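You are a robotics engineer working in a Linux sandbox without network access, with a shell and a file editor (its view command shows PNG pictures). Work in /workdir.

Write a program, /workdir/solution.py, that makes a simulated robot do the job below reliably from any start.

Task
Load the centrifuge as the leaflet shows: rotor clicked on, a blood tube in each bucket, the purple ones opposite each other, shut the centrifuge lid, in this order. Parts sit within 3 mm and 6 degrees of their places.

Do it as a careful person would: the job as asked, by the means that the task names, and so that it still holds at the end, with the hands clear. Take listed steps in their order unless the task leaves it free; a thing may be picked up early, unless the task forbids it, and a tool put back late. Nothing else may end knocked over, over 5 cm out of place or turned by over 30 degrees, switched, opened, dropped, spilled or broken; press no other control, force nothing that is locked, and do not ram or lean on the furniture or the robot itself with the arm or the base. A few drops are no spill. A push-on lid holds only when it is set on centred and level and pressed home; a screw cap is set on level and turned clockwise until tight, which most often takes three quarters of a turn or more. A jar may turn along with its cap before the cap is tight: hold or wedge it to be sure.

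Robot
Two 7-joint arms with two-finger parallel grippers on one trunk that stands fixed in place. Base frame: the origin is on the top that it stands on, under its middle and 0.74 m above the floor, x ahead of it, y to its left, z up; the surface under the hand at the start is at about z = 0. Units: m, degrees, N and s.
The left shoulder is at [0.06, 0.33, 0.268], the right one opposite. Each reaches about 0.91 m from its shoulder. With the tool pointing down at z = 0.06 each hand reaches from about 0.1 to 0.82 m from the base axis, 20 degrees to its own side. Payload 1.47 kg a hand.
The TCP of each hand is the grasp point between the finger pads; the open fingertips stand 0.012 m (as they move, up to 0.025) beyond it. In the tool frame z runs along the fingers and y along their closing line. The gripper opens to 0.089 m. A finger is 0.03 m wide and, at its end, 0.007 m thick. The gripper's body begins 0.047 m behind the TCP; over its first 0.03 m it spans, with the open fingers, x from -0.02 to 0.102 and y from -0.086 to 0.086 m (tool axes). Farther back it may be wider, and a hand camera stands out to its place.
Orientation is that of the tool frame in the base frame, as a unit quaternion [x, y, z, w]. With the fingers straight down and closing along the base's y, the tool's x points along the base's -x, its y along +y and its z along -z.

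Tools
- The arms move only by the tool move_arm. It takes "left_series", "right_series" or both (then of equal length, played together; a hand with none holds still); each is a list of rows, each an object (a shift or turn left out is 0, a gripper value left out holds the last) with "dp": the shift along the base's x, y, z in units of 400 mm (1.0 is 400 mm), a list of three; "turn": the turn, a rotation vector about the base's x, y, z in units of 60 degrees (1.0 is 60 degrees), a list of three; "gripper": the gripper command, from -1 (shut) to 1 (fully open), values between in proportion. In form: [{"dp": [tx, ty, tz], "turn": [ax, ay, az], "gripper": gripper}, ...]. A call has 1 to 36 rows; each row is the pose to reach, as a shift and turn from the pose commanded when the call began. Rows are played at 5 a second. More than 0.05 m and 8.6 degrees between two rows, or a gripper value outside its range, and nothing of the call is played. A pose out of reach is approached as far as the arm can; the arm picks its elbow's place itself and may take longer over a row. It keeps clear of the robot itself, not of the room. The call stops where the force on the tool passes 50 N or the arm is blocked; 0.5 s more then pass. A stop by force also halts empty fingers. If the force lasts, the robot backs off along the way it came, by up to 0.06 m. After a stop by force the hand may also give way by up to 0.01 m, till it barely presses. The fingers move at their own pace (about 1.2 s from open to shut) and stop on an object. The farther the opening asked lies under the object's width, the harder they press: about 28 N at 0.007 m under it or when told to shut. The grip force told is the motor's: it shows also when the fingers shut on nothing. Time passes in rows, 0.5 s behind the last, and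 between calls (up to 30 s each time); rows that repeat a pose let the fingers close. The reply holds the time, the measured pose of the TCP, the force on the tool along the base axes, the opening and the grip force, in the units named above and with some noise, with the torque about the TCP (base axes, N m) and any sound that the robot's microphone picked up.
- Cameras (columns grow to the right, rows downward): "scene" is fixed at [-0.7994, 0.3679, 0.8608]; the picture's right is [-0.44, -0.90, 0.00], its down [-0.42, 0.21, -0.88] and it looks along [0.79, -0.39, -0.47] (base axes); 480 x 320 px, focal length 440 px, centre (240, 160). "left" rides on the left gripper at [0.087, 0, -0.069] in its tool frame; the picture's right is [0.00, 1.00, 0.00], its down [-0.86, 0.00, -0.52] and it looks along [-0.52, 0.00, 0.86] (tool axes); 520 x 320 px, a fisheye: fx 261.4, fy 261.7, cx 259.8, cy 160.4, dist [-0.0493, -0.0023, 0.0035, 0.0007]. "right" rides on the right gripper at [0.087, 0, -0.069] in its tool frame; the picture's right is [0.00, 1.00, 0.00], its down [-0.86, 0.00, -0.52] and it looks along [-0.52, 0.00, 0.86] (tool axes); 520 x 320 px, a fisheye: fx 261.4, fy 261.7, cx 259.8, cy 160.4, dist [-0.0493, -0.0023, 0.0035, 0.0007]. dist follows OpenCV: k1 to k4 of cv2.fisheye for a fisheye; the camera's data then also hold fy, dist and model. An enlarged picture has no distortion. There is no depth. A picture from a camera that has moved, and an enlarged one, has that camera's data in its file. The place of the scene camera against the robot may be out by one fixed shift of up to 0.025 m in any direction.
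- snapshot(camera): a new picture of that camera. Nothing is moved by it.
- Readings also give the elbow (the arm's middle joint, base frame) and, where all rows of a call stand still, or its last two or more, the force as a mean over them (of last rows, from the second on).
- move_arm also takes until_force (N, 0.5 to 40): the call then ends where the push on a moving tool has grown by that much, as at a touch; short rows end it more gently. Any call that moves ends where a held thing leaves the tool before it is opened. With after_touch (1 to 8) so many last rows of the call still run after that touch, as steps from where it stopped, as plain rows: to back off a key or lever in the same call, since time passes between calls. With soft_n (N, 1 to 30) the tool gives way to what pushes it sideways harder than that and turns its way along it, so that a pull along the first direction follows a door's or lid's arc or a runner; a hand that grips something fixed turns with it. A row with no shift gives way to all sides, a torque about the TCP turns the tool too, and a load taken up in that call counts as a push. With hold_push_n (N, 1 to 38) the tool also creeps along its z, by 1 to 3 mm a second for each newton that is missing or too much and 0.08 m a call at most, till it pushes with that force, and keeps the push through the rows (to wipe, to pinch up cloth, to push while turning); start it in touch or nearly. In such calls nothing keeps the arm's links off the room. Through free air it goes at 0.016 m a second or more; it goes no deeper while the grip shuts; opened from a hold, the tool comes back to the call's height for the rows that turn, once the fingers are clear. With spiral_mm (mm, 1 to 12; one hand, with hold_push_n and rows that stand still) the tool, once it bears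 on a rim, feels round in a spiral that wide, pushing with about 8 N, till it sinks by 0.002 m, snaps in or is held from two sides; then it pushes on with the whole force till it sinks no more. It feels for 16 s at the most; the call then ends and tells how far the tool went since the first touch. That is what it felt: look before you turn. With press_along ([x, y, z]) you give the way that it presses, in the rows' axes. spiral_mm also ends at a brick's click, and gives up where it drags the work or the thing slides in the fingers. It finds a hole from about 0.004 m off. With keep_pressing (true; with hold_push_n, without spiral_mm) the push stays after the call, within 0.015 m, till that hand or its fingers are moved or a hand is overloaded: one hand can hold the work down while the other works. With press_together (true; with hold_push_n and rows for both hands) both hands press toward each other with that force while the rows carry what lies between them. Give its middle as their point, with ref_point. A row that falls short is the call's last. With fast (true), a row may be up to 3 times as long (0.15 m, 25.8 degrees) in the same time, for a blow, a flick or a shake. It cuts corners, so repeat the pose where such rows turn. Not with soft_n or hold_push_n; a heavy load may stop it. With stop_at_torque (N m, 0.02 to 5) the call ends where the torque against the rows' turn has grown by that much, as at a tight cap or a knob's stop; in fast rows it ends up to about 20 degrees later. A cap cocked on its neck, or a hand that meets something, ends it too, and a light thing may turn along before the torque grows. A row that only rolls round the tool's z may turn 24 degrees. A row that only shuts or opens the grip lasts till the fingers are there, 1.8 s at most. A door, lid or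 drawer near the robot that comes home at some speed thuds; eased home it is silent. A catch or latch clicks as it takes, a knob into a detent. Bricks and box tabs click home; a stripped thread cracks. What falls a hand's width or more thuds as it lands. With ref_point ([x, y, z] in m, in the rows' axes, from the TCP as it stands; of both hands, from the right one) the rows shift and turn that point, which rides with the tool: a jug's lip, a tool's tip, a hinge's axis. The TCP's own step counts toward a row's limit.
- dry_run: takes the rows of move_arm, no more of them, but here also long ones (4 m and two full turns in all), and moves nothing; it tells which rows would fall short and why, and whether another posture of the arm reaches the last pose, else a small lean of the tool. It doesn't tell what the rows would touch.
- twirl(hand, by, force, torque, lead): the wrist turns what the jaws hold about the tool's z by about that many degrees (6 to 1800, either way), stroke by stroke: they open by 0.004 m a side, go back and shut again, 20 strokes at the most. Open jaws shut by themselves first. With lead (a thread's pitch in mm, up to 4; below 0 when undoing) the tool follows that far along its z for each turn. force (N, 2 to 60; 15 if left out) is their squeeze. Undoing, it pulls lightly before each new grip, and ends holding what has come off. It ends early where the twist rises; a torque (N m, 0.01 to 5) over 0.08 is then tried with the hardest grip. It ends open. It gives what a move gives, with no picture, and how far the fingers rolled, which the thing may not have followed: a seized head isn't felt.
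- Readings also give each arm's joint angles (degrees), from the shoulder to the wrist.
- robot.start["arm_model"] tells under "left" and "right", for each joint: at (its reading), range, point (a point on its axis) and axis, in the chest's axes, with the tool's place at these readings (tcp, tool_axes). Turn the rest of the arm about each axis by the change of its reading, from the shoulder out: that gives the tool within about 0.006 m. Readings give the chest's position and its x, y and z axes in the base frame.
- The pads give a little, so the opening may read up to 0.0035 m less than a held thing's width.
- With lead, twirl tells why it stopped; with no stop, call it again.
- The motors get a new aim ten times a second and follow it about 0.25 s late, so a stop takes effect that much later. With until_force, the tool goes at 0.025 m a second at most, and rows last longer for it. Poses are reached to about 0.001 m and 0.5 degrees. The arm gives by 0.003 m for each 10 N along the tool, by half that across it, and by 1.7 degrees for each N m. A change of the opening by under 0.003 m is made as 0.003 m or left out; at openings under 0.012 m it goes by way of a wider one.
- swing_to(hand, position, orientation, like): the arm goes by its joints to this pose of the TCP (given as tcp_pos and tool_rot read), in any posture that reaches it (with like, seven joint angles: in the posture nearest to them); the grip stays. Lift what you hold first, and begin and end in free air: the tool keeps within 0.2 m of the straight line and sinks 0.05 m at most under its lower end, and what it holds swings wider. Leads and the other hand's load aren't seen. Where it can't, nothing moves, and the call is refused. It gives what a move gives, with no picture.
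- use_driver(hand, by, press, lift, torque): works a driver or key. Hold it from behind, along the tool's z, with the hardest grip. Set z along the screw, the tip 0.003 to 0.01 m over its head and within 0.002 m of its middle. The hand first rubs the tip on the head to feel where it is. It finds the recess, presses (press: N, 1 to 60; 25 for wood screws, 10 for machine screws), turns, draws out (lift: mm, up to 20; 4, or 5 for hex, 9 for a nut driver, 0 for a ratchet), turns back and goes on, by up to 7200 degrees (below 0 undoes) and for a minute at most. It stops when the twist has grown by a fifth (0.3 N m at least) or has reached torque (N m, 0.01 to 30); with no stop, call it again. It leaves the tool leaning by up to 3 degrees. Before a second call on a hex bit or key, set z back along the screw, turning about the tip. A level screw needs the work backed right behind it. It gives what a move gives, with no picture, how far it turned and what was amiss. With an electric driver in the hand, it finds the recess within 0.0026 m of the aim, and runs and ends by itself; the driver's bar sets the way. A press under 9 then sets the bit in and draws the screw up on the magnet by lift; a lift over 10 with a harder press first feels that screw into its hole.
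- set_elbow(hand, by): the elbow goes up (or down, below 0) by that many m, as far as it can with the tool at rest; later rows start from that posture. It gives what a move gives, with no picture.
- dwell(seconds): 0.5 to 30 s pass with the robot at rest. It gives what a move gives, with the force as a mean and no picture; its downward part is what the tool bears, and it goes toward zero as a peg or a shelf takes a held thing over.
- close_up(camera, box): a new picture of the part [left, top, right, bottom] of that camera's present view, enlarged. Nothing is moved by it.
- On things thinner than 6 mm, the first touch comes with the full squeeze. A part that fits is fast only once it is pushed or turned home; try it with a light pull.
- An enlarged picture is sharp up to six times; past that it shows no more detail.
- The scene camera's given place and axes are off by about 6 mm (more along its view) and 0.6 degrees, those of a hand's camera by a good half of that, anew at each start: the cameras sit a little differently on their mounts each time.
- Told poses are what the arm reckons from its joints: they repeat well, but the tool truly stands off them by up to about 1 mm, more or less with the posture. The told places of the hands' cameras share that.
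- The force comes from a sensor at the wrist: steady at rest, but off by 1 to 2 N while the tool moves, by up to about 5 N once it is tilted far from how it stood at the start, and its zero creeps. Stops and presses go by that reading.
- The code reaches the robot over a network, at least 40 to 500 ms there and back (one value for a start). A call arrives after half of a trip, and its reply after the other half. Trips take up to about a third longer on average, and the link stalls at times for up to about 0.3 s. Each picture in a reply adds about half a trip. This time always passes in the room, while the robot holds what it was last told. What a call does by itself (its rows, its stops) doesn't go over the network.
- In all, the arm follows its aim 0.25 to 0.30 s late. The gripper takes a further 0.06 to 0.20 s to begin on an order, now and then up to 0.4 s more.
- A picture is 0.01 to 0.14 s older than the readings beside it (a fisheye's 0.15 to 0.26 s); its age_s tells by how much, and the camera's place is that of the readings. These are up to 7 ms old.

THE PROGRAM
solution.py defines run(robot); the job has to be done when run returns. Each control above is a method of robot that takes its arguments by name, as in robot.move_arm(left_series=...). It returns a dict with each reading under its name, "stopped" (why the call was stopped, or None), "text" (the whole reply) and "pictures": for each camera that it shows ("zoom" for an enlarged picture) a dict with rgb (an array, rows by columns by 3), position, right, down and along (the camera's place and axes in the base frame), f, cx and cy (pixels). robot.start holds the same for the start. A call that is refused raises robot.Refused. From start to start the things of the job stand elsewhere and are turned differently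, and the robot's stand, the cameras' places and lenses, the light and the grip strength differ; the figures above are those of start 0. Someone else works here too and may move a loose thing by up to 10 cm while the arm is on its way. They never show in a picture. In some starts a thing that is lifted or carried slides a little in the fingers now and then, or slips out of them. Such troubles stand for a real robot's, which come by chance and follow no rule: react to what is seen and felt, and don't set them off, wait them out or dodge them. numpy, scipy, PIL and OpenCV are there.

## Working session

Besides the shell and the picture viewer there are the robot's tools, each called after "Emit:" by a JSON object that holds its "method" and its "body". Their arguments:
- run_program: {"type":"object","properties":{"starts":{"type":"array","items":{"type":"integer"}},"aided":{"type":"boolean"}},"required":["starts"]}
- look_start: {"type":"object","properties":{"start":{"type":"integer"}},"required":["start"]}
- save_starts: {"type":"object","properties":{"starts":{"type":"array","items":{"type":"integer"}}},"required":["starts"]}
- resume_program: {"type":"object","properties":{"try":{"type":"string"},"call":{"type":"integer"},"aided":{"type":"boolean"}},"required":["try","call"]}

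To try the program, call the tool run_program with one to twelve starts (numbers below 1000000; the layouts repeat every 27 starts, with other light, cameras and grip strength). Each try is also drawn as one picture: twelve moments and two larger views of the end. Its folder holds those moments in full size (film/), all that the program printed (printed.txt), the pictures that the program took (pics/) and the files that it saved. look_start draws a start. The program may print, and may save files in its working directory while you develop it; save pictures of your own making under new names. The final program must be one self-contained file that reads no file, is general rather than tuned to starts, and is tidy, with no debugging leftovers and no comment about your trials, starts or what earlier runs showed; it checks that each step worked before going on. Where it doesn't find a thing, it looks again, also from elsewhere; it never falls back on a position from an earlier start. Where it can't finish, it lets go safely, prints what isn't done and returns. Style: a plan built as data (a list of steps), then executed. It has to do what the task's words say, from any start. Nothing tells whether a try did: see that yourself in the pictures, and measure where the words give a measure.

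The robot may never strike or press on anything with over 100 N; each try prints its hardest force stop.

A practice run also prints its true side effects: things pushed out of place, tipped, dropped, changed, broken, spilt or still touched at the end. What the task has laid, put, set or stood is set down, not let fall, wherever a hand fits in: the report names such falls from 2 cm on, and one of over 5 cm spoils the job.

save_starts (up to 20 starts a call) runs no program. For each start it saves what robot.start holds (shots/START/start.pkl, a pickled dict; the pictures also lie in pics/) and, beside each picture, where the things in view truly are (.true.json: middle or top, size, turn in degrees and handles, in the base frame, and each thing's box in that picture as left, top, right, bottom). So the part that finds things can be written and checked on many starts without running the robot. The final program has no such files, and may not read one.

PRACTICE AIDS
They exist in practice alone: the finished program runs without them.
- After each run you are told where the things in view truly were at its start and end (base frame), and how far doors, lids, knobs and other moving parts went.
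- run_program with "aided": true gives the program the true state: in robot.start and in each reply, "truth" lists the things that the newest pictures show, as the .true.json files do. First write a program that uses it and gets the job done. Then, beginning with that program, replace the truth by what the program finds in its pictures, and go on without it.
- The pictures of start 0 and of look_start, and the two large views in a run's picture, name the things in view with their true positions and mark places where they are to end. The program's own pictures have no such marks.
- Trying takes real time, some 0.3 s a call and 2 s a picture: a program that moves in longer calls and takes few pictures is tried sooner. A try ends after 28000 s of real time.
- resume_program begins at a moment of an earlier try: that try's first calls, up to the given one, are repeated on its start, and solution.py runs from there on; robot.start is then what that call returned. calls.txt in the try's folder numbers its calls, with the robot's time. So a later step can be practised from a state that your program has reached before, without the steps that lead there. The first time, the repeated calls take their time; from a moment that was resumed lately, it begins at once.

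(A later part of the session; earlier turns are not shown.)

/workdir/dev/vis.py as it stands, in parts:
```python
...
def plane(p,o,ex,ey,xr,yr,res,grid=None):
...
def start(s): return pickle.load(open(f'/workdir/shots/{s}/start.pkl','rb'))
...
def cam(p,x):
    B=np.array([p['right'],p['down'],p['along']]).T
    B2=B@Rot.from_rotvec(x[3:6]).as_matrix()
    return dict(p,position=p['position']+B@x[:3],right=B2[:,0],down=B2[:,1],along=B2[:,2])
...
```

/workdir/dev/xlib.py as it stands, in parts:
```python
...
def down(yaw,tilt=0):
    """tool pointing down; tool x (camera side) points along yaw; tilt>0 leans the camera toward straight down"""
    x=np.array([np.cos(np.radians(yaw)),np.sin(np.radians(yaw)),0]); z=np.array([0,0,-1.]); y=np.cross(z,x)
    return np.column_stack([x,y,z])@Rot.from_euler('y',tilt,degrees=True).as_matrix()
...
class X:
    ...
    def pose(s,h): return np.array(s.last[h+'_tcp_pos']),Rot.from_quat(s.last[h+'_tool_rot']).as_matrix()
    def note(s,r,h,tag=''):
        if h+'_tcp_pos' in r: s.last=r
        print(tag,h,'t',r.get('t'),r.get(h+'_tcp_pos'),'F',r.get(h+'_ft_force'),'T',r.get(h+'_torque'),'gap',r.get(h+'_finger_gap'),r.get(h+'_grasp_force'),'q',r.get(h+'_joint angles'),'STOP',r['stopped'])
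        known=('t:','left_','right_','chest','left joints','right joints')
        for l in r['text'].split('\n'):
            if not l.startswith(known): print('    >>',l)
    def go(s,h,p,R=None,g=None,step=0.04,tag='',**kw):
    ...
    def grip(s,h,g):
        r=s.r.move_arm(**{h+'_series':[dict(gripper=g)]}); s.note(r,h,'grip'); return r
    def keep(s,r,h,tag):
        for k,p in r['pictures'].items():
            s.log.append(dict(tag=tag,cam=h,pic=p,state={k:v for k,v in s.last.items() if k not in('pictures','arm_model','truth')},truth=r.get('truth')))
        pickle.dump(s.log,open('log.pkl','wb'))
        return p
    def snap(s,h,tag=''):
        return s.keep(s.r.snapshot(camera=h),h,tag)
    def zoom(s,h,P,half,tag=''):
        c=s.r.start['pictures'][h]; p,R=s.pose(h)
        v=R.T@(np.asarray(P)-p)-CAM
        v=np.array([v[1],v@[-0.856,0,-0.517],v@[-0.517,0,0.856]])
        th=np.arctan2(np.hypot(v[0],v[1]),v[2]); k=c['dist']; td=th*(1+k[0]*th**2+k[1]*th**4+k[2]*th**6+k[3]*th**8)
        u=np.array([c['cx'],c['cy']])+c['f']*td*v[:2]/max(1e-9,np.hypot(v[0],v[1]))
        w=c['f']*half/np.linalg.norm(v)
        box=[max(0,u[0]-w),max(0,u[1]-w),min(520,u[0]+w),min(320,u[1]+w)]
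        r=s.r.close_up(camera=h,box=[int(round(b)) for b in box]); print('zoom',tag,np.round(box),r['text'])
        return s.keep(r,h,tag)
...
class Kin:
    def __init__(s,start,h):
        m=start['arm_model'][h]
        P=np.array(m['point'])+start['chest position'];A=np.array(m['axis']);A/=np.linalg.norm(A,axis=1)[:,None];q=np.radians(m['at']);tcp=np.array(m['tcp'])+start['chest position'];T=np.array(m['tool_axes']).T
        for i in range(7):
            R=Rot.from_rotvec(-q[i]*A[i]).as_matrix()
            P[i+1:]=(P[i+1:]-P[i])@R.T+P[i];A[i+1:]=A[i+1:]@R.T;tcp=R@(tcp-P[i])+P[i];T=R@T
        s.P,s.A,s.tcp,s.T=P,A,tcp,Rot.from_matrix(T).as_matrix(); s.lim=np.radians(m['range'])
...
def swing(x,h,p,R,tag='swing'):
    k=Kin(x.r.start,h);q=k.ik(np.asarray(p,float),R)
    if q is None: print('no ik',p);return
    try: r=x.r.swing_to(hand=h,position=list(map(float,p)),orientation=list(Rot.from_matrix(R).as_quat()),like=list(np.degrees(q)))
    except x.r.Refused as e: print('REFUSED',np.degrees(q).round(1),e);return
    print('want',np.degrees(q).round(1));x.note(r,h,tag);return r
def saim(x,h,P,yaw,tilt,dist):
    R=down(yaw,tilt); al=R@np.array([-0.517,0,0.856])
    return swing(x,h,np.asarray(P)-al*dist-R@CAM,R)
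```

View /workdir/v/a.png

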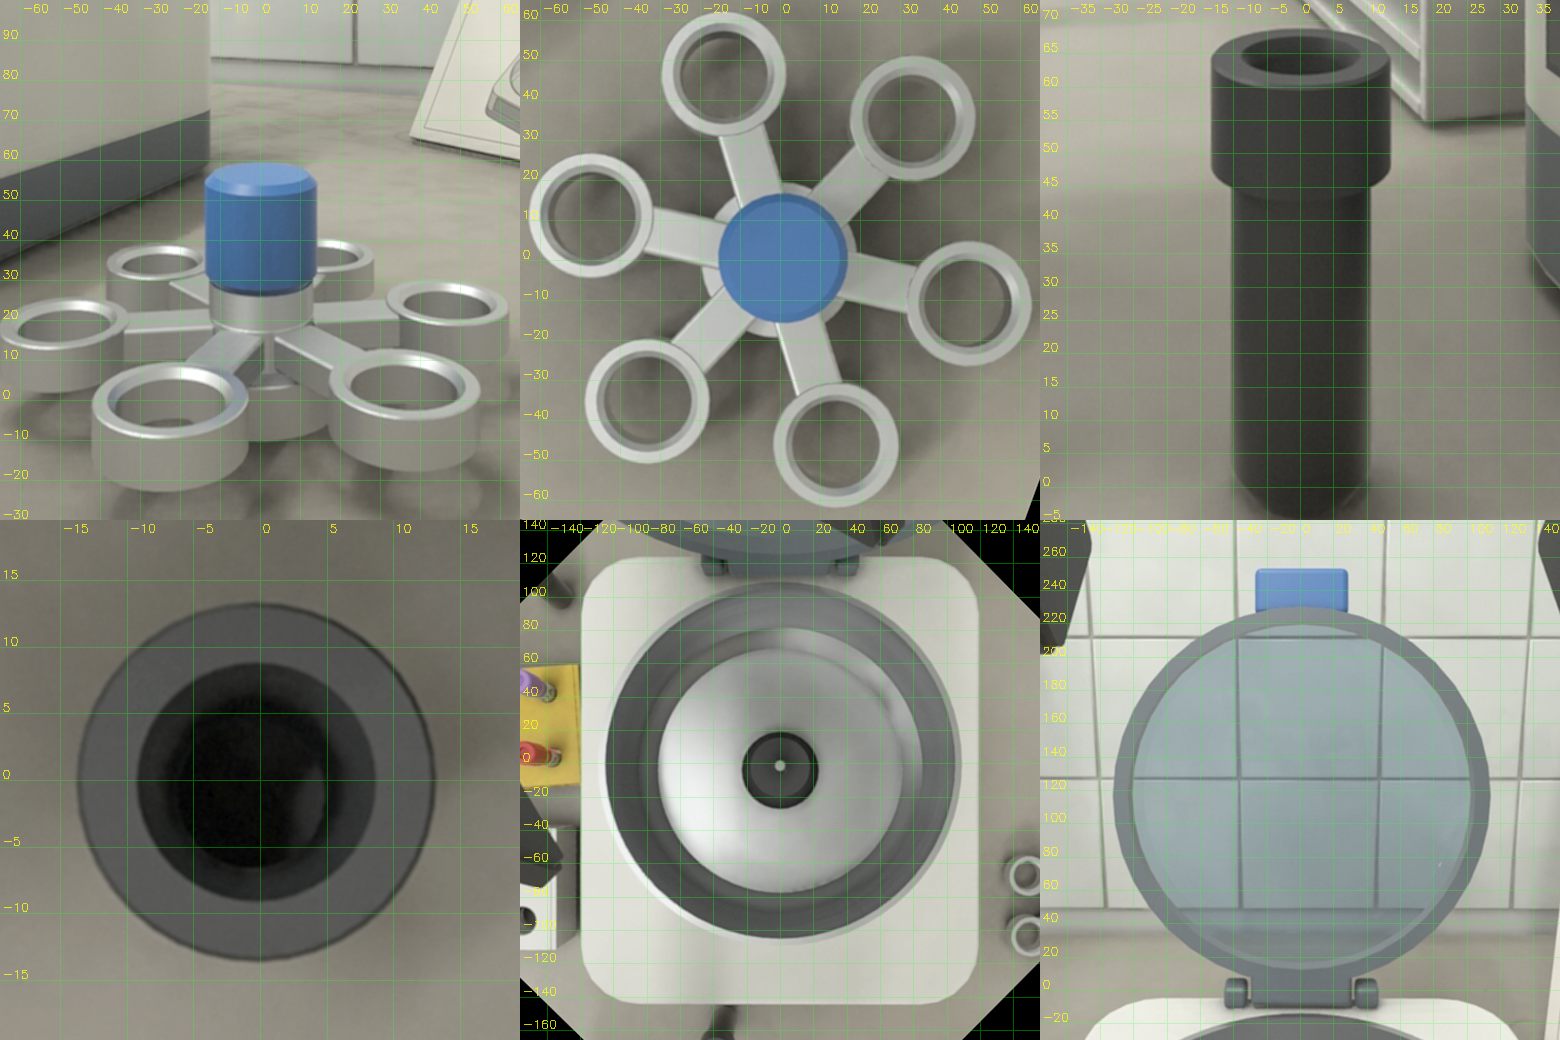

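```bash
cd /workdir; cat > dev/e3.py <<'E'
def G(w): return 2*w/0.089-1
def run(robot):
    x=X(robot); h='right'
    C=np.array([0.3855,-0.181]); ro=np.array([0.480,-0.4235])
    swing(x,'left',[0.25,0.25,0.45],down(-90))
    swing(x,h,[0.35,-0.3,0.35],down(-90))
    swing(x,h,[*ro,0.15],down(-90)); x.grip(h,G(0.055)); x.snap(h,'fingers')
    x.go(h,[*ro,0.058],down(-90));x.go(h,[*ro,0.058],down(-90)); x.grip(h,-1); x.snap(h,'hold')
    x.go(h,[*ro,0.3],down(-90)); x.note(robot.dwell(seconds=0.5),h,'dwell'); x.snap(h,'hold')
    swing(x,h,[0.3,-0.15,0.3],down(-122))
    saim(x,'left',[0.3,-0.15,0.33],100,-59,0.3); x.zoom('left',[0.3,-0.15,0.36],0.14,'hand'); x.zoom('left',[0.3,-0.15,0.29],0.06,'hand')
    saim(x,'left',[0.47,-0.09,0.28],135,-50,0.33); x.zoom('left',[0.49,-0.075,0.26],0.15,'lid'); x.zoom('left',[0.5,-0.066,0.367],0.05,'lid')
    swing(x,'left',[0.25,0.25,0.45],down(-90))
    swing(x,h,[*C,0.21],down(-122)); x.snap(h,'above');x.zoom(h,[*C,0.13],0.075,'above')
    x.go(h,[*C,0.165],down(-122));x.go(h,[*C,0.165],down(-122))
    x.go(h,[*C,0.13],down(-122),step=0.002,until_force=4,tag='touch')
    for i in range(8):
        p,R=x.pose(h)
        r=x.go(h,p-[0,0,0.0015],down(-122),tag='push')
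        if abs(r[h+'_ft_force'][2])>32: break
    p,R=x.pose(h); x.go(h,[*C,0.140],tag='back'); x.go(h,[*C,0.1425],tag='pull')
    x.go(h,[*C,0.139],down(-122))
    x.go(h,[*C,0.139],down(-127),tag='twist');x.go(h,[*C,0.139],down(-122),tag='twist')
    x.grip(h,G(0.05)); x.go(h,[*C,0.23],down(-122)); x.zoom(h,[*C,0.10],0.075,'seated')
    swing(x,h,[0.2,-0.2,0.3],down(-90))
    b=[0.002,-0.148]
    swing(x,h,[*b,0.2],down(0)); x.go(h,[*b,0.12],down(0));x.zoom(h,[*b,0.04],0.05,'bucket'); x.go(h,[*b,0.072],down(0)); x.grip(h,-1)
    x.go(h,[*b,0.25],down(0));x.snap(h,'hold');x.zoom(h,[*b,0.215],0.04,'held')
    t=C+0.048*np.array([1,-1])/2**.5
    swing(x,h,[*t,0.25],down(-122));x.go(h,[*t,0.215],down(-122));x.zoom(h,[*t,0.125],0.06,'over')
    x.go(h,[*t,0.18],down(-122));x.go(h,[*t,0.18],down(-122))
    x.go(h,[*t,0.12],down(-122),step=0.004,until_force=4,tag='touch')
    x.grip(h,G(0.035));x.go(h,[*t,0.22],down(-122));x.zoom(h,[*C,0.11],0.075,'in')
    swing(x,h,[0.25,-0.15,0.28],down(-122))
    b=[0.272,-0.054]
    swing(x,h,[*b,0.18],down(-131));x.grip(h,G(0.035));x.zoom(h,[*b,0.08],0.04,'tube'); x.go(h,[*b,0.096],down(-131)); x.grip(h,-1)
    x.go(h,[*b,0.27],down(-131));x.snap(h,'hold');x.zoom(h,[*b,0.225],0.05,'held')
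    swing(x,h,[*t,0.27],down(-122));x.go(h,[*t,0.24],down(-122));x.zoom(h,[*t,0.15],0.06,'over')
    x.go(h,[*t,0.215],down(-122));x.go(h,[*t,0.215],down(-122))
    x.go(h,[*t,0.135],down(-122),step=0.004,until_force=3,tag='touch')
    x.grip(h,G(0.028));x.go(h,[*t,0.24],down(-122));x.zoom(h,[*C,0.11],0.075,'in')
    r=robot.snapshot(camera='right');print([t for t in r['truth']])
E
cat dev/xlib.py dev/e3.py > solution.py
```

```text
(no output)
```

Emit:
{"method": "run_program", "body": {"starts": [0], "aided": true}}

```text
start 0: the program ran to its end; ended at 109 s after 77 calls; force stops 0; side effects: none; picture: runs/006_start0/film.png
truly, at the start (base frame, m): bucket middle [0.063, 0.078, 0.032], turned 139.0 degrees; bucket middle [0.136, 0.089, 0.032], turned -120.0 degrees; bucket middle [0.209, -0.292, 0.032], turned -17.0 degrees; bucket middle [0.002, -0.148, 0.032], turned -55.0 degrees; bucket middle [0.353, 0.135, 0.032], turned -111.0 degrees; bucket middle [0.359, 0.05, 0.032], turned -50.0 degrees; blood tube middle [0.265, 0.015, 0.048], turned -101.0 degrees; blood tube middle [0.196, 0.011, 0.048], turned -76.0 degrees; blood tube middle [0.272, -0.054, 0.048], turned -51.0 degrees; blood tube middle [0.303, -0.018, 0.048], turned -26.0 degrees; blood tube middle [0.234, -0.022, 0.048], turned -1.0 degrees; blood tube middle [0.228, 0.047, 0.048], turned 24.0 degrees; rotor middle [0.48, -0.423, 0.028], turned -73.0 degrees; centrifuge lid middle [0.493, -0.073, 0.246], turned to 100.0 degrees (shut 0.0, open 100.0)
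truly, at the end (base frame, m): bucket middle [0.063, 0.078, 0.032], turned 139.0 degrees; bucket middle [0.136, 0.089, 0.032], turned -120.0 degrees; bucket middle [0.209, -0.292, 0.032], turned -17.0 degrees; bucket middle [0.419, -0.215, 0.086], turned -177.0 degrees; bucket middle [0.353, 0.135, 0.032], turned -111.0 degrees; bucket middle [0.359, 0.05, 0.032], turned -50.0 degrees; blood tube middle [0.266, 0.015, 0.048], turned -101.0 degrees; blood tube middle [0.196, 0.011, 0.048], turned -76.0 degrees; blood tube middle [0.42, -0.215, 0.108], turned -42.0 degrees; blood tube middle [0.304, -0.018, 0.048], turned -26.0 degrees; blood tube middle [0.234, -0.022, 0.048], turned -1.0 degrees; blood tube middle [0.228, 0.047, 0.048], turned 24.0 degrees; rotor middle [0.385, -0.18, 0.108], turned -105.0 degrees; centrifuge lid middle [0.493, -0.073, 0.246], turned to 100.0 degrees (shut 0.0, open 100.0); centrifuge middle [0.378, -0.187, 0.067], turned -45.0 degrees; tube rack middle [0.25, -0.003, 0.023], turned -41.0 degrees
truly, parts that move: centrifuge lid turns from 0 (shut) to 100 (open) degrees: 100 at the start, 100 to 100 on the way, 100 at the end
 0.1] T [-0.03, -0.01, -0.01] gap 0.0283 0.1 q [15.8, -18.4, 1.8, 133.6, 0.7, 64.7, 139.2] STOP None
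zoom in [227.  52. 400. 225.] 2.50 times; it has an f, cx and cy of its own
[{'name': 'bucket', 'centre': [0.063, 0.078, 0.032], 'size': [0.027, 0.026, 0.064], 'yaw': 139.0, 'tilt': 0, 'foot_top_z': [0.0, 0.064]}, {'name': 'bucket', 'centre': [0.136, 0.089, 0.032], 'size': [0.027, 0.026, 0.064], 'yaw': -120.0, 'tilt': 0, 'foot_top_z': [0.0, 0.064]}, {'name': 'bucket', 'centre': [0.209, -0.292, 0.032], 'size': [0.027, 0.026, 0.064], 'yaw': -17.0, 'tilt': 0, 'foot_top_z': [0.0, 0.064]}, {'name': 'bucket', 'centre': [0.419, -0.215, 0.086], 'size': [0.027, 0.026, 0.064], 'yaw': -177.0, 'tilt': 0, 'foot_top_z': [0.054, 0.118]}, {'name': 'bucket', 'centre': [0.353, 0.135, 0.032], 'size': [0.027, 0.026, 0.064], 'yaw': -111.0, 'tilt': 0, 'foot_top_z': [0.0, 0.064]}, {'name': 'bucket', 'centre': [0.359, 0.05, 0.032], 'size': [0.027, 0.026, 0.064], 'yaw': -50.0, 'tilt': 0, 'foot_top_z': [0.0, 0.064]}, {'name': 'blood tube', 'centre': [0.266, 0.015, 0.048], 'size': [0.016, 0.016, 0.083], 'yaw': -101.0, 'tilt': 0, 'foot_top_z': [0.006, 0.089]}, {'name': 'blood tube', 'centre': [0.196, 0.011, 0.048], 'size': [0.016, 0.016, 0.083], 'yaw': -76.0, 'tilt': 0, 'foot_top_z': [0.006, 0.089]}, {'name': 'blood tube', 'centre': [0.42, -0.215, 0.108], 'size': [0.016, 0.016, 0.083], 'yaw': -42.0, 'tilt': 0, 'foot_top_z': [0.066, 0.149]}, {'name': 'blood tube', 'centre': [0.304, -0.018, 0.048], 'size': [0.016, 0.016, 0.083], 'yaw': -26.0, 'tilt': 0, 'foot_top_z': [0.006, 0.089]}, {'name': 'blood tube', 'centre': [0.234, -0.022, 0.048], 'size': [0.016, 0.016, 0.083], 'yaw': -1.0, 'tilt': 0, 'foot_top_z': [0.006, 0.089]}, {'name': 'blood tube', 'centre': [0.228, 0.047, 0.048], 'size': [0.016, 0.016, 0.083], 'yaw': 24.0, 'tilt': 0, 'foot_top_z': [0.006, 0.089]}, {'name': 'rotor', 'centre': [0.385, -0.18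, 0.108], 'size': [0.127, 0.114, 0.056], 'yaw': -105.0, 'tilt': 0, 'foot_top_z': [0.08, 0.136]}, {'name': 'centrifuge lid', 'centre': [0.493, -0.073, 0.246], 'handles': [[0.5, -0.066, 0.367]], 'moves': 'turns', 'axis': [-0.71, 0.71, 0.0], 'pivot': [0.469, -0.097, 0.128], 'now': 100.0, 'shut_open': [0.0, 100.0]}, {'name': 'centrifuge', 'centre': [0.378, -0.187, 0.067], 'size': [0.24, 0.27, 0.134], 'yaw': -45.0, 'tilt': 0, 'foot_top_z': [0.0, 0.134]}, {'name': 'tube rack', 'centre': [0.25, -0.003, 0.023], 'size': [0.148, 0.088, 0.046], 'yaw': -41.0, 'tilt': 0, 'foot_top_z': [0.0, 0.046]}]
```

```bash
cd /workdir; cut -c1-330 runs/006_start0/printed.txt | grep -v '^zoom\|^want\|^swing' | sed 's/ q \[.*\] STOP/ /;s/right t//' | head -90
```

```text
grip  11.1 [0.4803, -0.4232, 0.1497] F [0.0, 0.2, 0.0] T [-0.03, 0.0, -0.01] gap 0.0549 0.1  None
  12.9 [0.4798, -0.4241, 0.0586] F [0.2, 0.0, 0.0] T [0.01, 0.04, 0.01] gap 0.0549 0.0  None
  14.0 [0.48, -0.4229, 0.0573] F [0.2, 0.6, -0.1] T [-0.08, 0.03, 0.0] gap 0.0549 0.0  None
grip  15.8 [0.4797, -0.4235, 0.0574] F [0.0, 0.0, 0.5] T [-0.08, 0.11, 0.01] gap 0.0277 28.3  None
  18.4 [0.4798, -0.4231, 0.2998] F [-0.1, 0.4, -1.3] T [-0.06, -0.02, 0.0] gap 0.0277 27.7  None
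dwell  19.6 [0.4799, -0.4231, 0.3004] F [0.1, 0.3, -1.6] T [-0.04, 0.01, -0.01] gap 0.0277 27.7  None
no ik [0.3163608  0.0636392  0.35317332]
  36.6 [0.3849, -0.1809, 0.1655] F [-0.3, 0.3, -1.4] T [-0.04, -0.04, 0.0] gap 0.0277 28.0  None
  37.6 [0.3857, -0.1813, 0.1652] F [-0.2, 0.3, -1.3] T [-0.04, -0.03, -0.01] gap 0.0277 28.2  None
touch  41.6 [0.3855, -0.1805, 0.1387] F [-0.1, 0.1, 0.6] T [0.0, 0.14, 0.01] gap 0.0277 28.0  stopped in row 16 (right hand): the force on the tool changed by as much as was asked; the commanded pose now lies on the row's line, as far along as the tool got
    >> stopped in row 16 (right hand): the force on the tool changed by as much as was asked; the commanded pose now lies on the row's line, as far along as the tool got
push  42.6 [0.3856, -0.1804, 0.1387] F [-0.5, 0.0, 2.7] T [-0.04, 0.14, 0.01] gap 0.0277 28.3  None
push  43.7 [0.3856, -0.1806, 0.1386] F [-0.7, 0.9, 4.0] T [-0.01, 0.1, 0.03] gap 0.0277 28.4  None
push  44.7 [0.3857, -0.1802, 0.1386] F [-3.2, 0.0, 8.4] T [0.14, 0.24, -0.01] gap 0.0277 28.4  None
push  45.7 [0.3858, -0.1802, 0.1385] F [-3.8, -0.2, 10.3] T [0.1, 0.27, 0.0] gap 0.0277 28.2  None
push  46.7 [0.3857, -0.1802, 0.1384] F [-6.2, -1.2, 15.0] T [0.01, 0.33, -0.01] gap 0.0277 27.7  None
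push  47.7 [0.3857, -0.1802, 0.1384] F [-7.3, -1.8, 17.3] T [-0.08, 0.28, -0.01] gap 0.0277 28.2  None
push  48.8 [0.3858, -0.1801, 0.1382] F [-8.9, -2.2, 21.2] T [-0.1, 0.36, 0.03] gap 0.0277 28.2  None
push  49.8 [0.3854, -0.1804, 0.137] F [-11.0, -4.9, 22.6] T [-0.11, 0.22, 0.15] gap 0.0277 27.7  None
    >> heard: snap
back  50.8 [0.3854, -0.1804, 0.137] F [-9.2, -0.3, 16.1] T [-0.05, 0.14, 0.06] gap 0.0277 27.5  None
pull  51.8 [0.3854, -0.1804, 0.137] F [-2.3, 4.6, 3.8] T [0.0, 0.07, 0.07] gap 0.0277 28.2  None
  52.8 [0.3854, -0.1804, 0.137] F [0.2, 5.9, -0.8] T [0.0, 0.01, 0.08] gap 0.0277 27.8  None
twist  53.8 [0.385, -0.1812, 0.1371] F [-1.0, 6.6, -4.2] T [0.07, -0.09, 0.27] gap 0.028 28.2  None
twist  54.9 [0.3846, -0.1816, 0.1372] F [0.2, 5.5, -7.5] T [0.07, 0.02, -0.24] gap 0.028 27.4  None
grip  56.9 [0.3846, -0.1815, 0.1372] F [0.2, 0.3, -0.1] T [-0.04, 0.03, 0.0] gap 0.0501 0.0  None
  58.3 [0.387, -0.1827, 0.2339] F [0.1, 0.4, 0.0] T [-0.05, 0.02, -0.01] gap 0.0501 0.0  None
  64.2 [0.0017, -0.1489, 0.1202] F [-0.3, -0.1, 0.1] T [0.02, -0.04, 0.0] gap 0.0501 0.1  None
  66.2 [0.0022, -0.1477, 0.0722] F [0.3, 0.2, 0.2] T [-0.03, 0.02, -0.01] gap 0.0501 0.1  None
grip  67.8 [0.0021, -0.1478, 0.0721] F [0.1, 0.1, 0.3] T [-0.02, 0.01, -0.01] gap 0.0269 28.0  None
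  69.6 [0.0025, -0.148, 0.2493] F [0.1, 0.3, -0.5] T [-0.04, 0.01, -0.01] gap 0.0269 27.4  None
  74.8 [0.4187, -0.2144, 0.2156] F [-0.4, 0.5, 0.2] T [-0.08, -0.05, -0.01] gap 0.0269 27.6  None
  76.2 [0.42, -0.2158, 0.1793] F [-0.1, 0.5, -0.1] T [-0.08, -0.01, 0.0] gap 0.0269 28.0  None
  77.2 [0.4194, -0.2141, 0.1806] F [0.0, 0.0, 0.0] T [0.0, 0.01, -0.01] gap 0.0269 27.6  None
touch  81.2 [0.4196, -0.2146, 0.1273] F [-0.8, -0.1, 0.7] T [0.0, -0.04, 0.0] gap 0.0269 28.0  stopped in row 16 (right hand): the force on the tool changed by as much as was asked; the commanded pose now lies on the row's line, as far along as the tool got
    >> stopped in row 16 (right hand): the force on the tool changed by as much as was asked; the commanded pose now lies on the row's line, as far along as the tool got
grip  83.0 [0.4196, -0.2146, 0.1272] F [-0.1, 0.0, 0.1] T [0.0, -0.02, -0.01] gap 0.0347 0.1  None
  84.5 [0.4191, -0.2152, 0.2202] F [-0.4, 0.2, 0.2] T [-0.01, -0.04, -0.03] gap 0.0347 0.1  None
no ik [0.272, -0.054, 0.18]
grip  87.5 [0.2497, -0.15, 0.2799] F [-0.2, 0.3, -0.1] T [-0.04, -0.03, -0.01] gap 0.0347 0.1  None
  89.9 [0.2724, -0.0542, 0.0962] F [0.1, 0.2, 0.1] T [-0.04, -0.01, -0.01] gap 0.0347 0.0  None
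grip  91.5 [0.2722, -0.0545, 0.0958] F [-0.3, 0.3, 0.1] T [-0.05, -0.05, -0.01] gap 0.0157 28.1  None
  93.3 [0.2721, -0.0538, 0.2702] F [0.0, 0.6, -0.1] T [-0.09, 0.0, -0.01] gap 0.0157 27.6  None
  98.4 [0.4203, -0.2156, 0.2398] F [-0.1, 0.6, 0.3] T [-0.1, -0.02, -0.01] gap 0.0157 27.6  None
  99.8 [0.419, -0.2149, 0.2151] F [-0.4, 0.3, 0.3] T [-0.04, -0.05, -0.01] gap 0.0157 27.7  None
  100.8 [0.4196, -0.2159, 0.2148] F [-0.2, -0.2, 0.5] T [0.03, -0.03, -0.01] gap 0.0157 27.9  None
touch  105.0 [0.42, -0.2143, 0.1558] F [-0.4, 0.1, 1.0] T [-0.03, -0.01, -0.01] gap 0.0157 27.7  stopped in row 17 (right hand): the force on the tool changed by as much as was asked; the commanded pose now lies on the row's line, as far along as the tool got
    >> stopped in row 17 (right hand): the force on the tool changed by as much as was asked; the commanded pose now lies on the row's line, as far along as the tool got
grip  106.4 [0.42, -0.2143, 0.1558] F [-0.2, 0.3, 0.5] T [-0.05, -0.03, -0.01] gap 0.0283 0.0  None
  107.8 [0.4186, -0.2148, 0.2402] F [0.0, 0.2, 0.1] T [-0.03, -0.01, -0.01] gap 0.0283 0.1  None
[{'name': 'bucket', 'centre': [0.063, 0.078, 0.032], 'size': [0.027, 0.026, 0.064], 'yaw': 139.0, 'tilt': 0, 'foot_top_z': [0.0, 0.064]}, {'name': 'bucket', 'centre': [0.136, 0.089, 0.032], 'size': [0.027, 0.026, 0.064], 'yaw': -120.0, 'tilt': 0, 'foot_top_z': [0.0, 0.064]}, {'name': 'bucket', 'centre': [0.209, -0.292, 0.032], '
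```

```bash
cd /workdir; python3 - <<'E'
import pickle,sys; sys.path.insert(0,'dev')
from vis import *
L=pickle.load(open('runs/006_start0/log.pkl','rb'))
print([(i,l['tag']) for i,l in enumerate(L)])
M=Image.new('RGB',(1600,1200))
for k,i in enumerate([3,5,6,8,9,12,13,14,17,18,19,2]):
    im=Image.fromarray(L[i]['pic']['rgb']); im=im.resize((400,400*im.height//im.width),Image.LANCZOS)
    M.paste(im,((k%4)*400,(k//4)*400))
M.save('v/a.png')
E
```

```text
[(0, 'fingers'), (1, 'hold'), (2, 'hold'), (3, 'hand'), (4, 'hand'), (5, 'lid'), (6, 'lid'), (7, 'above'), (8, 'above'), (9, 'seated'), (10, 'bucket'), (11, 'hold'), (12, 'held'), (13, 'over'), (14, 'in'), (15, 'tube'), (16, 'hold'), (17, 'held'), (18, 'over'), (19, 'in')]
```

View /workdir/v/a.png

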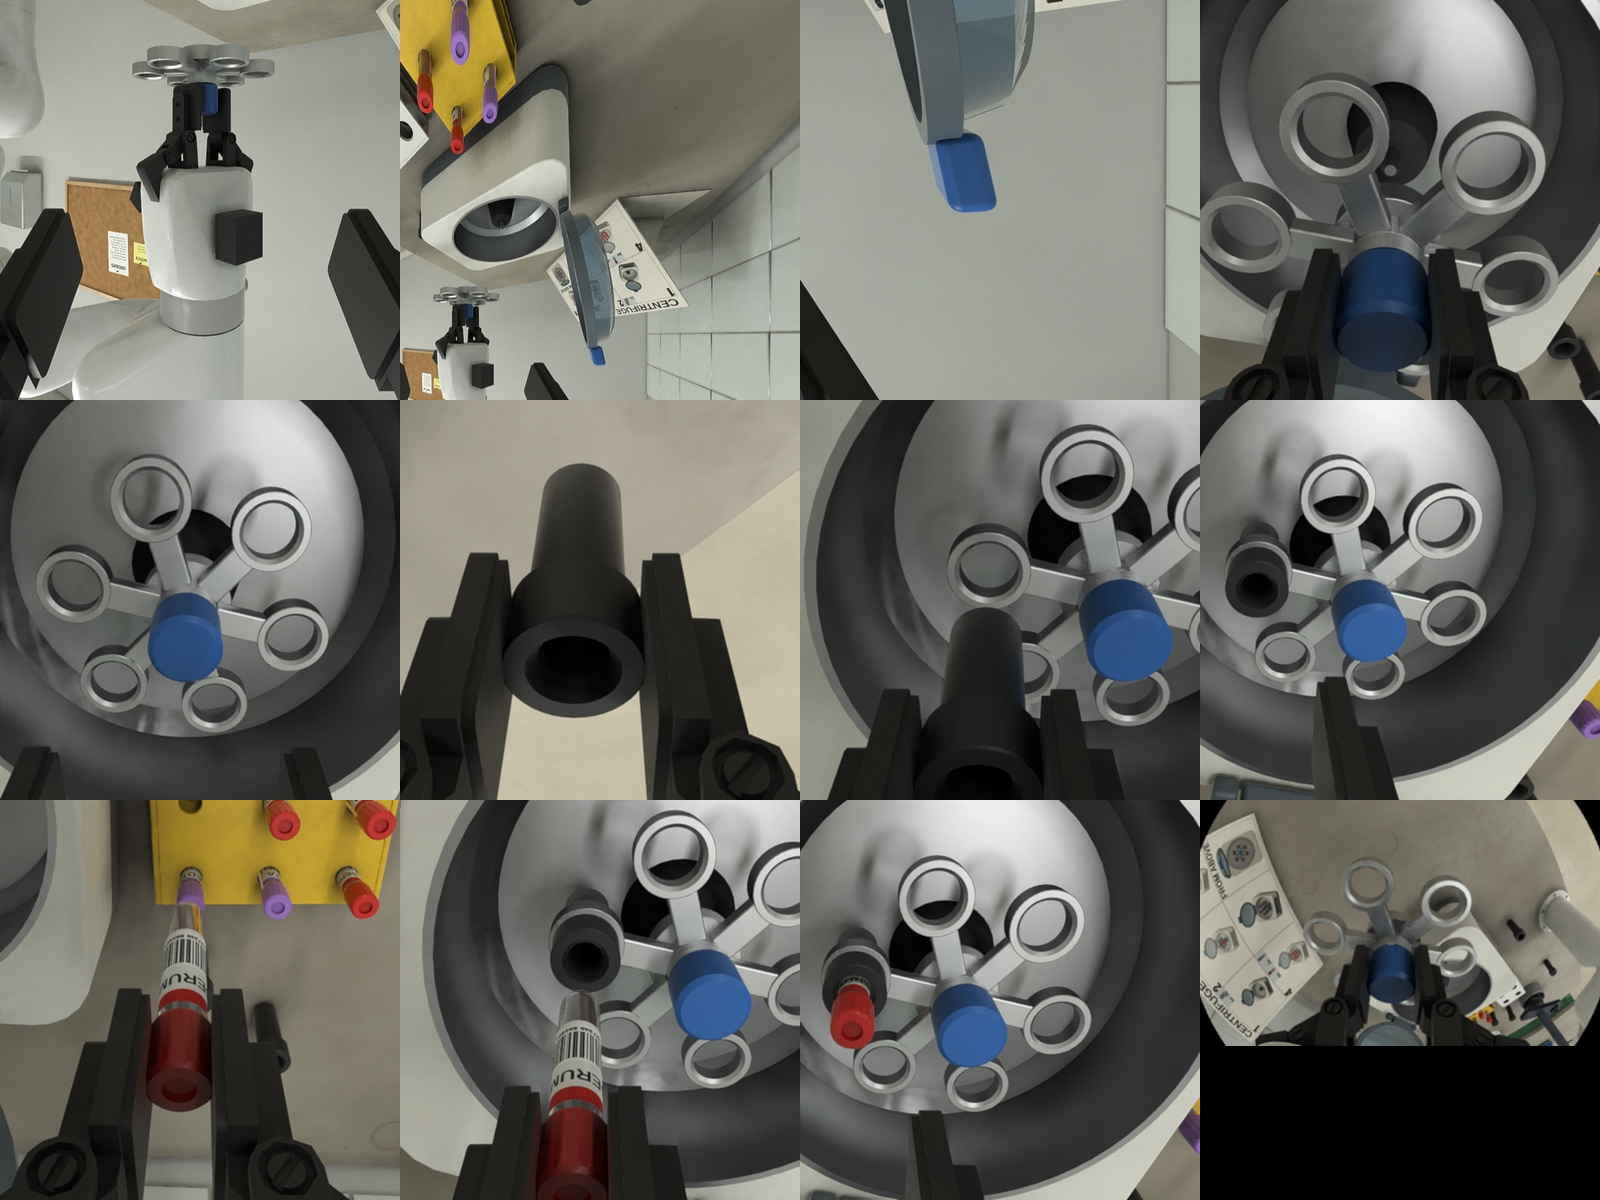

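```bash
cd /workdir; tail -3 runs/006_start0/calls.txt; python3 - <<'E'
import pickle,sys; sys.path.insert(0,'dev')
from vis import *
d=start(0)
open('dev/am.py','w').write('START0='+repr({'arm_model':d['arm_model'],'chest position':d['chest position'],'pictures':{h:{k:(v.tolist() if hasattr(v,'tolist') else v) for k,v in d['pictures'][h].items() if k!='rgb'} for h in ('left','right')}})+'\n')
E
sed -i 's/Kin(x.r.start,h)/Kin(START0,h)/; s/c=s.r.start\[/c=START0[/' dev/xlib.py
cat > dev/e4.py <<'E'
def G(w): return 2*w/0.089-1
def lid(r): return [t['now'] for t in r.get('truth',[]) if 'lid' in t['name']]
def run(robot):
    x=X(robot); h='right'; x.note(robot.dwell(seconds=0.5),h)
    bk=np.array([1,1,0])/2**.5; piv=np.array([0.385,-0.180,0.128])+0.118*bk; up=np.array([0,0,1.])
    at=lambda th,r,n=0: piv+r*(-bk*np.cos(np.radians(th))+up*np.sin(np.radians(th)))+n*(bk*np.sin(np.radians(th))+up*np.cos(np.radians(th)))
    swing(x,h,[0.4,-0.2,0.44],down(-135)); x.grip(h,-1)
    swing(x,h,at(100,0.243)+0.04*bk+0.07*up,down(-135))
    x.go(h,at(100,0.24)+0.035*bk+0.024*up,down(-135))
    for th in (100,95,90,85,80,70,60):
        r=x.go(h,at(th,0.243,0.008)+0.016*bk+0.024*up,down(-135),step=0.008,tag=th); print(lid(r))
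    p,R=x.pose(h); r=x.go(h,p+[0,0,0.04]); print(lid(r)); r=robot.dwell(seconds=2); x.note(r,h); print(lid(robot.snapshot(camera='right')))
    for th in (60,50,40,30,20,10,5,2,0,-1,-2):
        r=x.go(h,at(th,0.243,0.008)+0.016*bk*min(1,th/30)+0.024*up,down(-135),step=0.008,tag=th); print(lid(r))
        if r[h+'_ft_force'][2]>20: break
    p,R=x.pose(h); r=x.go(h,p+[0,0,0.15]); print(lid(r)); x.snap(h,'shut')
E
cat dev/am.py dev/xlib.py dev/e4.py > solution.py
```

```text
75 107.8 s move_arm
76 108.0 s close_up
77 108.4 s snapshot
```

Emit:
{"method": "resume_program", "body": {"try": "006_start0", "call": 75, "aided": true}}

```text
start 0: the program ran to its end; ended at 151 s after 28 calls; force stops 0; side effects: none; picture: runs/007_start0/film.png
truly, at the start (base frame, m): bucket middle [0.063, 0.078, 0.032], turned 139.0 degrees; bucket middle [0.136, 0.089, 0.032], turned -120.0 degrees; bucket middle [0.209, -0.292, 0.032], turned -17.0 degrees; bucket middle [0.002, -0.148, 0.032], turned -55.0 degrees; bucket middle [0.353, 0.135, 0.032], turned -111.0 degrees; bucket middle [0.359, 0.05, 0.032], turned -50.0 degrees; blood tube middle [0.265, 0.015, 0.048], turned -101.0 degrees; blood tube middle [0.196, 0.011, 0.048], turned -76.0 degrees; blood tube middle [0.272, -0.054, 0.048], turned -51.0 degrees; blood tube middle [0.303, -0.018, 0.048], turned -26.0 degrees; blood tube middle [0.234, -0.022, 0.048], turned -1.0 degrees; blood tube middle [0.228, 0.047, 0.048], turned 24.0 degrees; rotor middle [0.48, -0.423, 0.028], turned -73.0 degrees; centrifuge lid middle [0.493, -0.073, 0.246], turned to 100.0 degrees (shut 0.0, open 100.0)
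truly, at the end (base frame, m): bucket middle [0.063, 0.078, 0.032], turned 139.0 degrees; bucket middle [0.136, 0.089, 0.032], turned -120.0 degrees; bucket middle [0.209, -0.292, 0.032], turned -17.0 degrees; bucket middle [0.419, -0.215, 0.086], turned -177.0 degrees; bucket middle [0.353, 0.135, 0.032], turned -111.0 degrees; bucket middle [0.359, 0.05, 0.032], turned -50.0 degrees; blood tube middle [0.266, 0.015, 0.048], turned -101.0 degrees; blood tube middle [0.196, 0.011, 0.048], turned -76.0 degrees; blood tube middle [0.42, -0.215, 0.108], turned -42.0 degrees; blood tube middle [0.304, -0.018, 0.048], turned -26.0 degrees; blood tube middle [0.234, -0.022, 0.048], turned -1.0 degrees; blood tube middle [0.228, 0.047, 0.048], turned 24.0 degrees; rotor middle [0.385, -0.18, 0.108], turned -105.0 degrees; centrifuge lid middle [0.382, -0.184, 0.141], turned to -0.0 degrees (shut 0.0, open 100.0); centrifuge middle [0.378, -0.187, 0.067], turned -45.0 degrees; bucket rack middle [0.148, -0.071, 0.02], turned -45.0 degrees
truly, parts that move: centrifuge lid turns from 0 (shut) to 100 (open) degrees: 100 at the start, -0 to 100 on the way, -0 at the end
, 104.1, -0.2, 87.7, 162.9] STOP None
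[69.8]
60 right t 126.6 [0.3983, -0.1661, 0.366] F [0.3, 0.0, 0.5] T [0.01, 0.04, -0.02] gap 0.0 22.6 q [27.8, -19.5, -1.5, 113.9, -0.5, 85.5, 161.1] STOP None
[59.8]
 right t 127.6 [0.3984, -0.1658, 0.4054] F [-0.1, 0.3, 0.4] T [-0.04, -0.01, -0.01] gap 0.0 23.0 q [27.3, -17.9, -1.1, 106.0, -0.4, 91.8, 161.0] STOP None
[59.8]
 right t 130.3 [0.3984, -0.1659, 0.4059] F [0.4, 0.2, 0.2] T [-0.03, 0.06, -0.02] gap 0.0 22.6 q [27.3, -17.9, -1.1, 105.8, -0.4, 91.9, 161.0] STOP None
[59.8]
60 right t 132.5 [0.3987, -0.1659, 0.3666] F [-0.4, 0.3, 0.6] T [-0.05, -0.06, -0.01] gap 0.0 22.6 q [26.7, -19.1, -0.9, 113.4, 0.1, 85.8, 161.1] STOP None
[59.8]
50 right t 134.5 [0.3737, -0.1921, 0.3432] F [-0.2, 0.4, 0.4] T [-0.05, -0.03, -0.01] gap 0.0 22.8 q [28.4, -26.3, -3.6, 123.1, -1.6, 83.2, 160.1] STOP None
[39.1]
40 right t 136.6 [0.3519, -0.213, 0.3145] F [-0.2, 0.2, 0.2] T [-0.03, -0.04, -0.01] gap 0.0 22.4 q [27.1, -32.4, -4.0, 132.2, -2.2, 80.2, 159.3] STOP None
    >> heard: click
[-0.0]
30 right t 138.6 [0.3342, -0.2304, 0.2799] F [-0.2, 0.3, 0.5] T [-0.04, -0.03, -0.01] gap 0.0 22.8 q [25.8, -37.4, -4.6, 141.0, -2.8, 76.3, 158.1] STOP None
[-0.0]
20 right t 140.6 [0.3156, -0.2487, 0.2427] F [-0.2, 0.2, 0.2] T [-0.03, -0.03, -0.01] gap 0.0 22.8 q [25.3, -42.5, -6.2, 149.9, -4.4, 72.3, 156.8] STOP None
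[-0.0]
10 right t 142.6 [0.3042, -0.2609, 0.2024] F [0.0, 0.4, 0.2] T [-0.06, 0.0, -0.01] gap 0.0 22.5 q [24.5, -44.7, -7.7, 157.7, -5.9, 66.9, 156.6] STOP None
[-0.0]
5 right t 144.0 [0.2997, -0.2656, 0.181] F [-0.1, 0.3, 0.2] T [-0.05, -0.02, -0.01] gap 0.0 22.5 q [23.7, -45.1, -8.2, 161.4, -6.5, 63.4, 155.5] STOP None
[-0.0]
2 right t 145.2 [0.2979, -0.2673, 0.1684] F [-0.4, 0.7, 0.4] T [-0.11, -0.06, -0.01] gap 0.0 23.1 q [23.2, -44.7, -8.3, 163.4, -6.7, 61.1, 155.3] STOP None
[-0.0]
0 right t 146.5 [0.2963, -0.2683, 0.1611] F [-0.6, 0.4, 2.5] T [-0.05, -0.01, -0.01] gap 0.0 21.8 q [22.8, -44.6, -8.3, 164.5, -6.7, 59.8, 155.5] STOP None
[-0.0]
-1 right t 147.7 [0.2964, -0.2683, 0.1611] F [-6.0, 2.0, 13.5] T [0.06, 0.06, 0.01] gap 0.0 22.4 q [22.8, -44.4, -8.2, 164.5, -6.6, 59.9, 155.4] STOP None
[-0.0]
-2 right t 149.0 [0.2966, -0.2684, 0.161] F [-18.0, 1.4, 36.7] T [0.1, 0.37, -0.04] gap 0.0 21.9 q [23.8, -44.5, -9.5, 164.5, -7.4, 59.9, 155.5] STOP None
[-0.0]
 right t 150.6 [0.2955, -0.2704, 0.2948] F [-0.5, 0.2, 0.2] T [-0.03, -0.08, -0.02] gap 0.0 22.6 q [24.7, -48.2, -7.0, 144.2, -5.3, 84.0, 155.5] STOP None
[-0.0]
```

```bash
cd /workdir; cut -c1-230 runs/007*/printed.txt | grep -v '^zoom\|^want\|^swing' | sed 's/ q \[.*\] STOP/ /;s/right t//' | head -90
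```

```text
  109.0 [0.4184, -0.2147, 0.2399] F [-0.1, 0.0, -0.1] T [-0.01, -0.02, -0.01] gap 0.0283 0.1  None
grip  112.2 [0.4002, -0.2, 0.4398] F [-0.1, 0.1, 0.1] T [-0.01, -0.01, -0.01] gap 0.0 22.7  None
  115.7 [0.5227, -0.0427, 0.3878] F [-0.6, 0.4, 0.0] T [-0.05, -0.08, 0.0] gap 0.0 22.6  None
100  116.9 [0.5153, -0.0498, 0.3905] F [0.7, 0.9, 0.5] T [-0.03, 0.01, -0.01] gap 0.0 22.6  None
[99.6]
95  118.3 [0.5, -0.0647, 0.3928] F [-0.3, 0.5, 0.2] T [-0.08, -0.03, -0.01] gap 0.0 22.9  None
[94.7]
90  119.7 [0.4859, -0.0793, 0.3955] F [0.3, 0.5, 0.0] T [-0.03, 0.03, -0.01] gap 0.0 23.2  None
[90.1]
85  121.1 [0.4701, -0.095, 0.3952] F [0.2, 0.9, 0.3] T [-0.05, 0.01, -0.01] gap 0.0 22.7  None
[84.9]
80  122.5 [0.456, -0.1088, 0.3924] F [-0.1, 1.0, 0.5] T [-0.1, -0.04, -0.01] gap 0.0 21.5  None
[80.2]
70  124.6 [0.4264, -0.1397, 0.3833] F [0.2, 0.4, 0.4] T [-0.05, 0.03, -0.01] gap 0.0 21.9  None
[69.8]
60  126.6 [0.3983, -0.1661, 0.366] F [0.3, 0.0, 0.5] T [0.01, 0.04, -0.02] gap 0.0 22.6  None
[59.8]
  127.6 [0.3984, -0.1658, 0.4054] F [-0.1, 0.3, 0.4] T [-0.04, -0.01, -0.01] gap 0.0 23.0  None
[59.8]
  130.3 [0.3984, -0.1659, 0.4059] F [0.4, 0.2, 0.2] T [-0.03, 0.06, -0.02] gap 0.0 22.6  None
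[59.8]
60  132.5 [0.3987, -0.1659, 0.3666] F [-0.4, 0.3, 0.6] T [-0.05, -0.06, -0.01] gap 0.0 22.6  None
[59.8]
50  134.5 [0.3737, -0.1921, 0.3432] F [-0.2, 0.4, 0.4] T [-0.05, -0.03, -0.01] gap 0.0 22.8  None
[39.1]
40  136.6 [0.3519, -0.213, 0.3145] F [-0.2, 0.2, 0.2] T [-0.03, -0.04, -0.01] gap 0.0 22.4  None
    >> heard: click
[-0.0]
30  138.6 [0.3342, -0.2304, 0.2799] F [-0.2, 0.3, 0.5] T [-0.04, -0.03, -0.01] gap 0.0 22.8  None
[-0.0]
20  140.6 [0.3156, -0.2487, 0.2427] F [-0.2, 0.2, 0.2] T [-0.03, -0.03, -0.01] gap 0.0 22.8  None
[-0.0]
10  142.6 [0.3042, -0.2609, 0.2024] F [0.0, 0.4, 0.2] T [-0.06, 0.0, -0.01] gap 0.0 22.5  None
[-0.0]
5  144.0 [0.2997, -0.2656, 0.181] F [-0.1, 0.3, 0.2] T [-0.05, -0.02, -0.01] gap 0.0 22.5  None
[-0.0]
2  145.2 [0.2979, -0.2673, 0.1684] F [-0.4, 0.7, 0.4] T [-0.11, -0.06, -0.01] gap 0.0 23.1  None
[-0.0]
0  146.5 [0.2963, -0.2683, 0.1611] F [-0.6, 0.4, 2.5] T [-0.05, -0.01, -0.01] gap 0.0 21.8  None
[-0.0]
-1  147.7 [0.2964, -0.2683, 0.1611] F [-6.0, 2.0, 13.5] T [0.06, 0.06, 0.01] gap 0.0 22.4  None
[-0.0]
-2  149.0 [0.2966, -0.2684, 0.161] F [-18.0, 1.4, 36.7] T [0.1, 0.37, -0.04] gap 0.0 21.9  None
[-0.0]
  150.6 [0.2955, -0.2704, 0.2948] F [-0.5, 0.2, 0.2] T [-0.03, -0.08, -0.02] gap 0.0 22.6  None
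[-0.0]
```

```bash
cd /workdir; ls dev runs; python3 - <<'E'
import pickle,sys; sys.path.insert(0,'dev')
from vis import *
L=pickle.load(open('runs/005_start0/log.pkl','rb'))
L6=pickle.load(open('runs/006_start0/log.pkl','rb'))
X=np.load('v/cal0b.npy')
c=np.array([0.385,-0.18,0]);r=np.array([1,-1,0])/2**.5;bk=np.array([1,1,0])/2**.5
# wall: tile pattern seen from two places, rectified at trial distances
p1=cam(L[15]['pic'],X); p2=start(0)['pictures']['left']; p3=start(0)['pictures']['right']
best=[]
for d in np.arange(0.40,0.53,0.005):
    A=[plane(p,c+bk*d,r,[0,0,1],(-0.33,-0.16),(0.03,0.38),0.002).mean(2) for p in (p1,p2)]
    A=[a-ndi.gaussian_filter(a,5) for a in A]; m=np.abs(A[0])<60
    best.append((round(d,3),round(float(np.corrcoef(ndi.gaussian_filter(A[0],1.5)[m],ndi.gaussian_filter(A[1],1.5)[m])[0,1]),2)))
print(best)
M=Image.new('RGB',(1560,1280))
for k,p in enumerate([L[23]['pic'],L[24]['pic']]): M.paste(Image.fromarray((255*(p['rgb']/255.)**0.6).astype(np.uint8)).crop((130,60,390,320)).resize((780,780),Image.LANCZOS),(k*780,0))
for k,(s,b) in enumerate([(10,(0,0,160,210)),(25,(170,0,330,260)),(21,(280,0,440,210)),(1,(0,0,260,320))]):
    im=Image.open(f'shots/{s}/pics/000_scene.png').crop(b); M.paste(im.resize((int(im.width*500/im.height),500),Image.LANCZOS),(k*385,780))
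M.save('v/a.png')
E
```

```text
dev:
am.py
e1.py
e2.py
e3.py
e4.py
k0.py
mont.py
sum.py
vis.py
xlib.py

runs:
003_start0
004_start0
005_start0
006_start0
007_start0
[(np.float64(0.4), 0.01), (np.float64(0.405), -0.02), (np.float64(0.41), -0.05), (np.float64(0.415), -0.08), (np.float64(0.42), -0.07), (np.float64(0.425), -0.02), (np.float64(0.43), 0.07), (np.float64(0.435), 0.15), (np.float64(0.44), 0.2), (np.float64(0.445), 0.2), (np.float64(0.45), 0.17), (np.float64(0.455), 0.12), (np.float64(0.46), 0.04), (np.float64(0.465), -0.04), (np.float64(0.47), -0.11), (np.float64(0.475), -0.16), (np.float64(0.48), -0.19), (np.float64(0.485), -0.19), (np.float64(0.49), -0.15), (np.float64(0.495), -0.11), (np.float64(0.5), -0.07), (np.float64(0.505), -0.04), (np.float64(0.51), -0.01), (np.float64(0.515), 0.02), (np.float64(0.52), 0.03), (np.float64(0.525), 0.05)]
```

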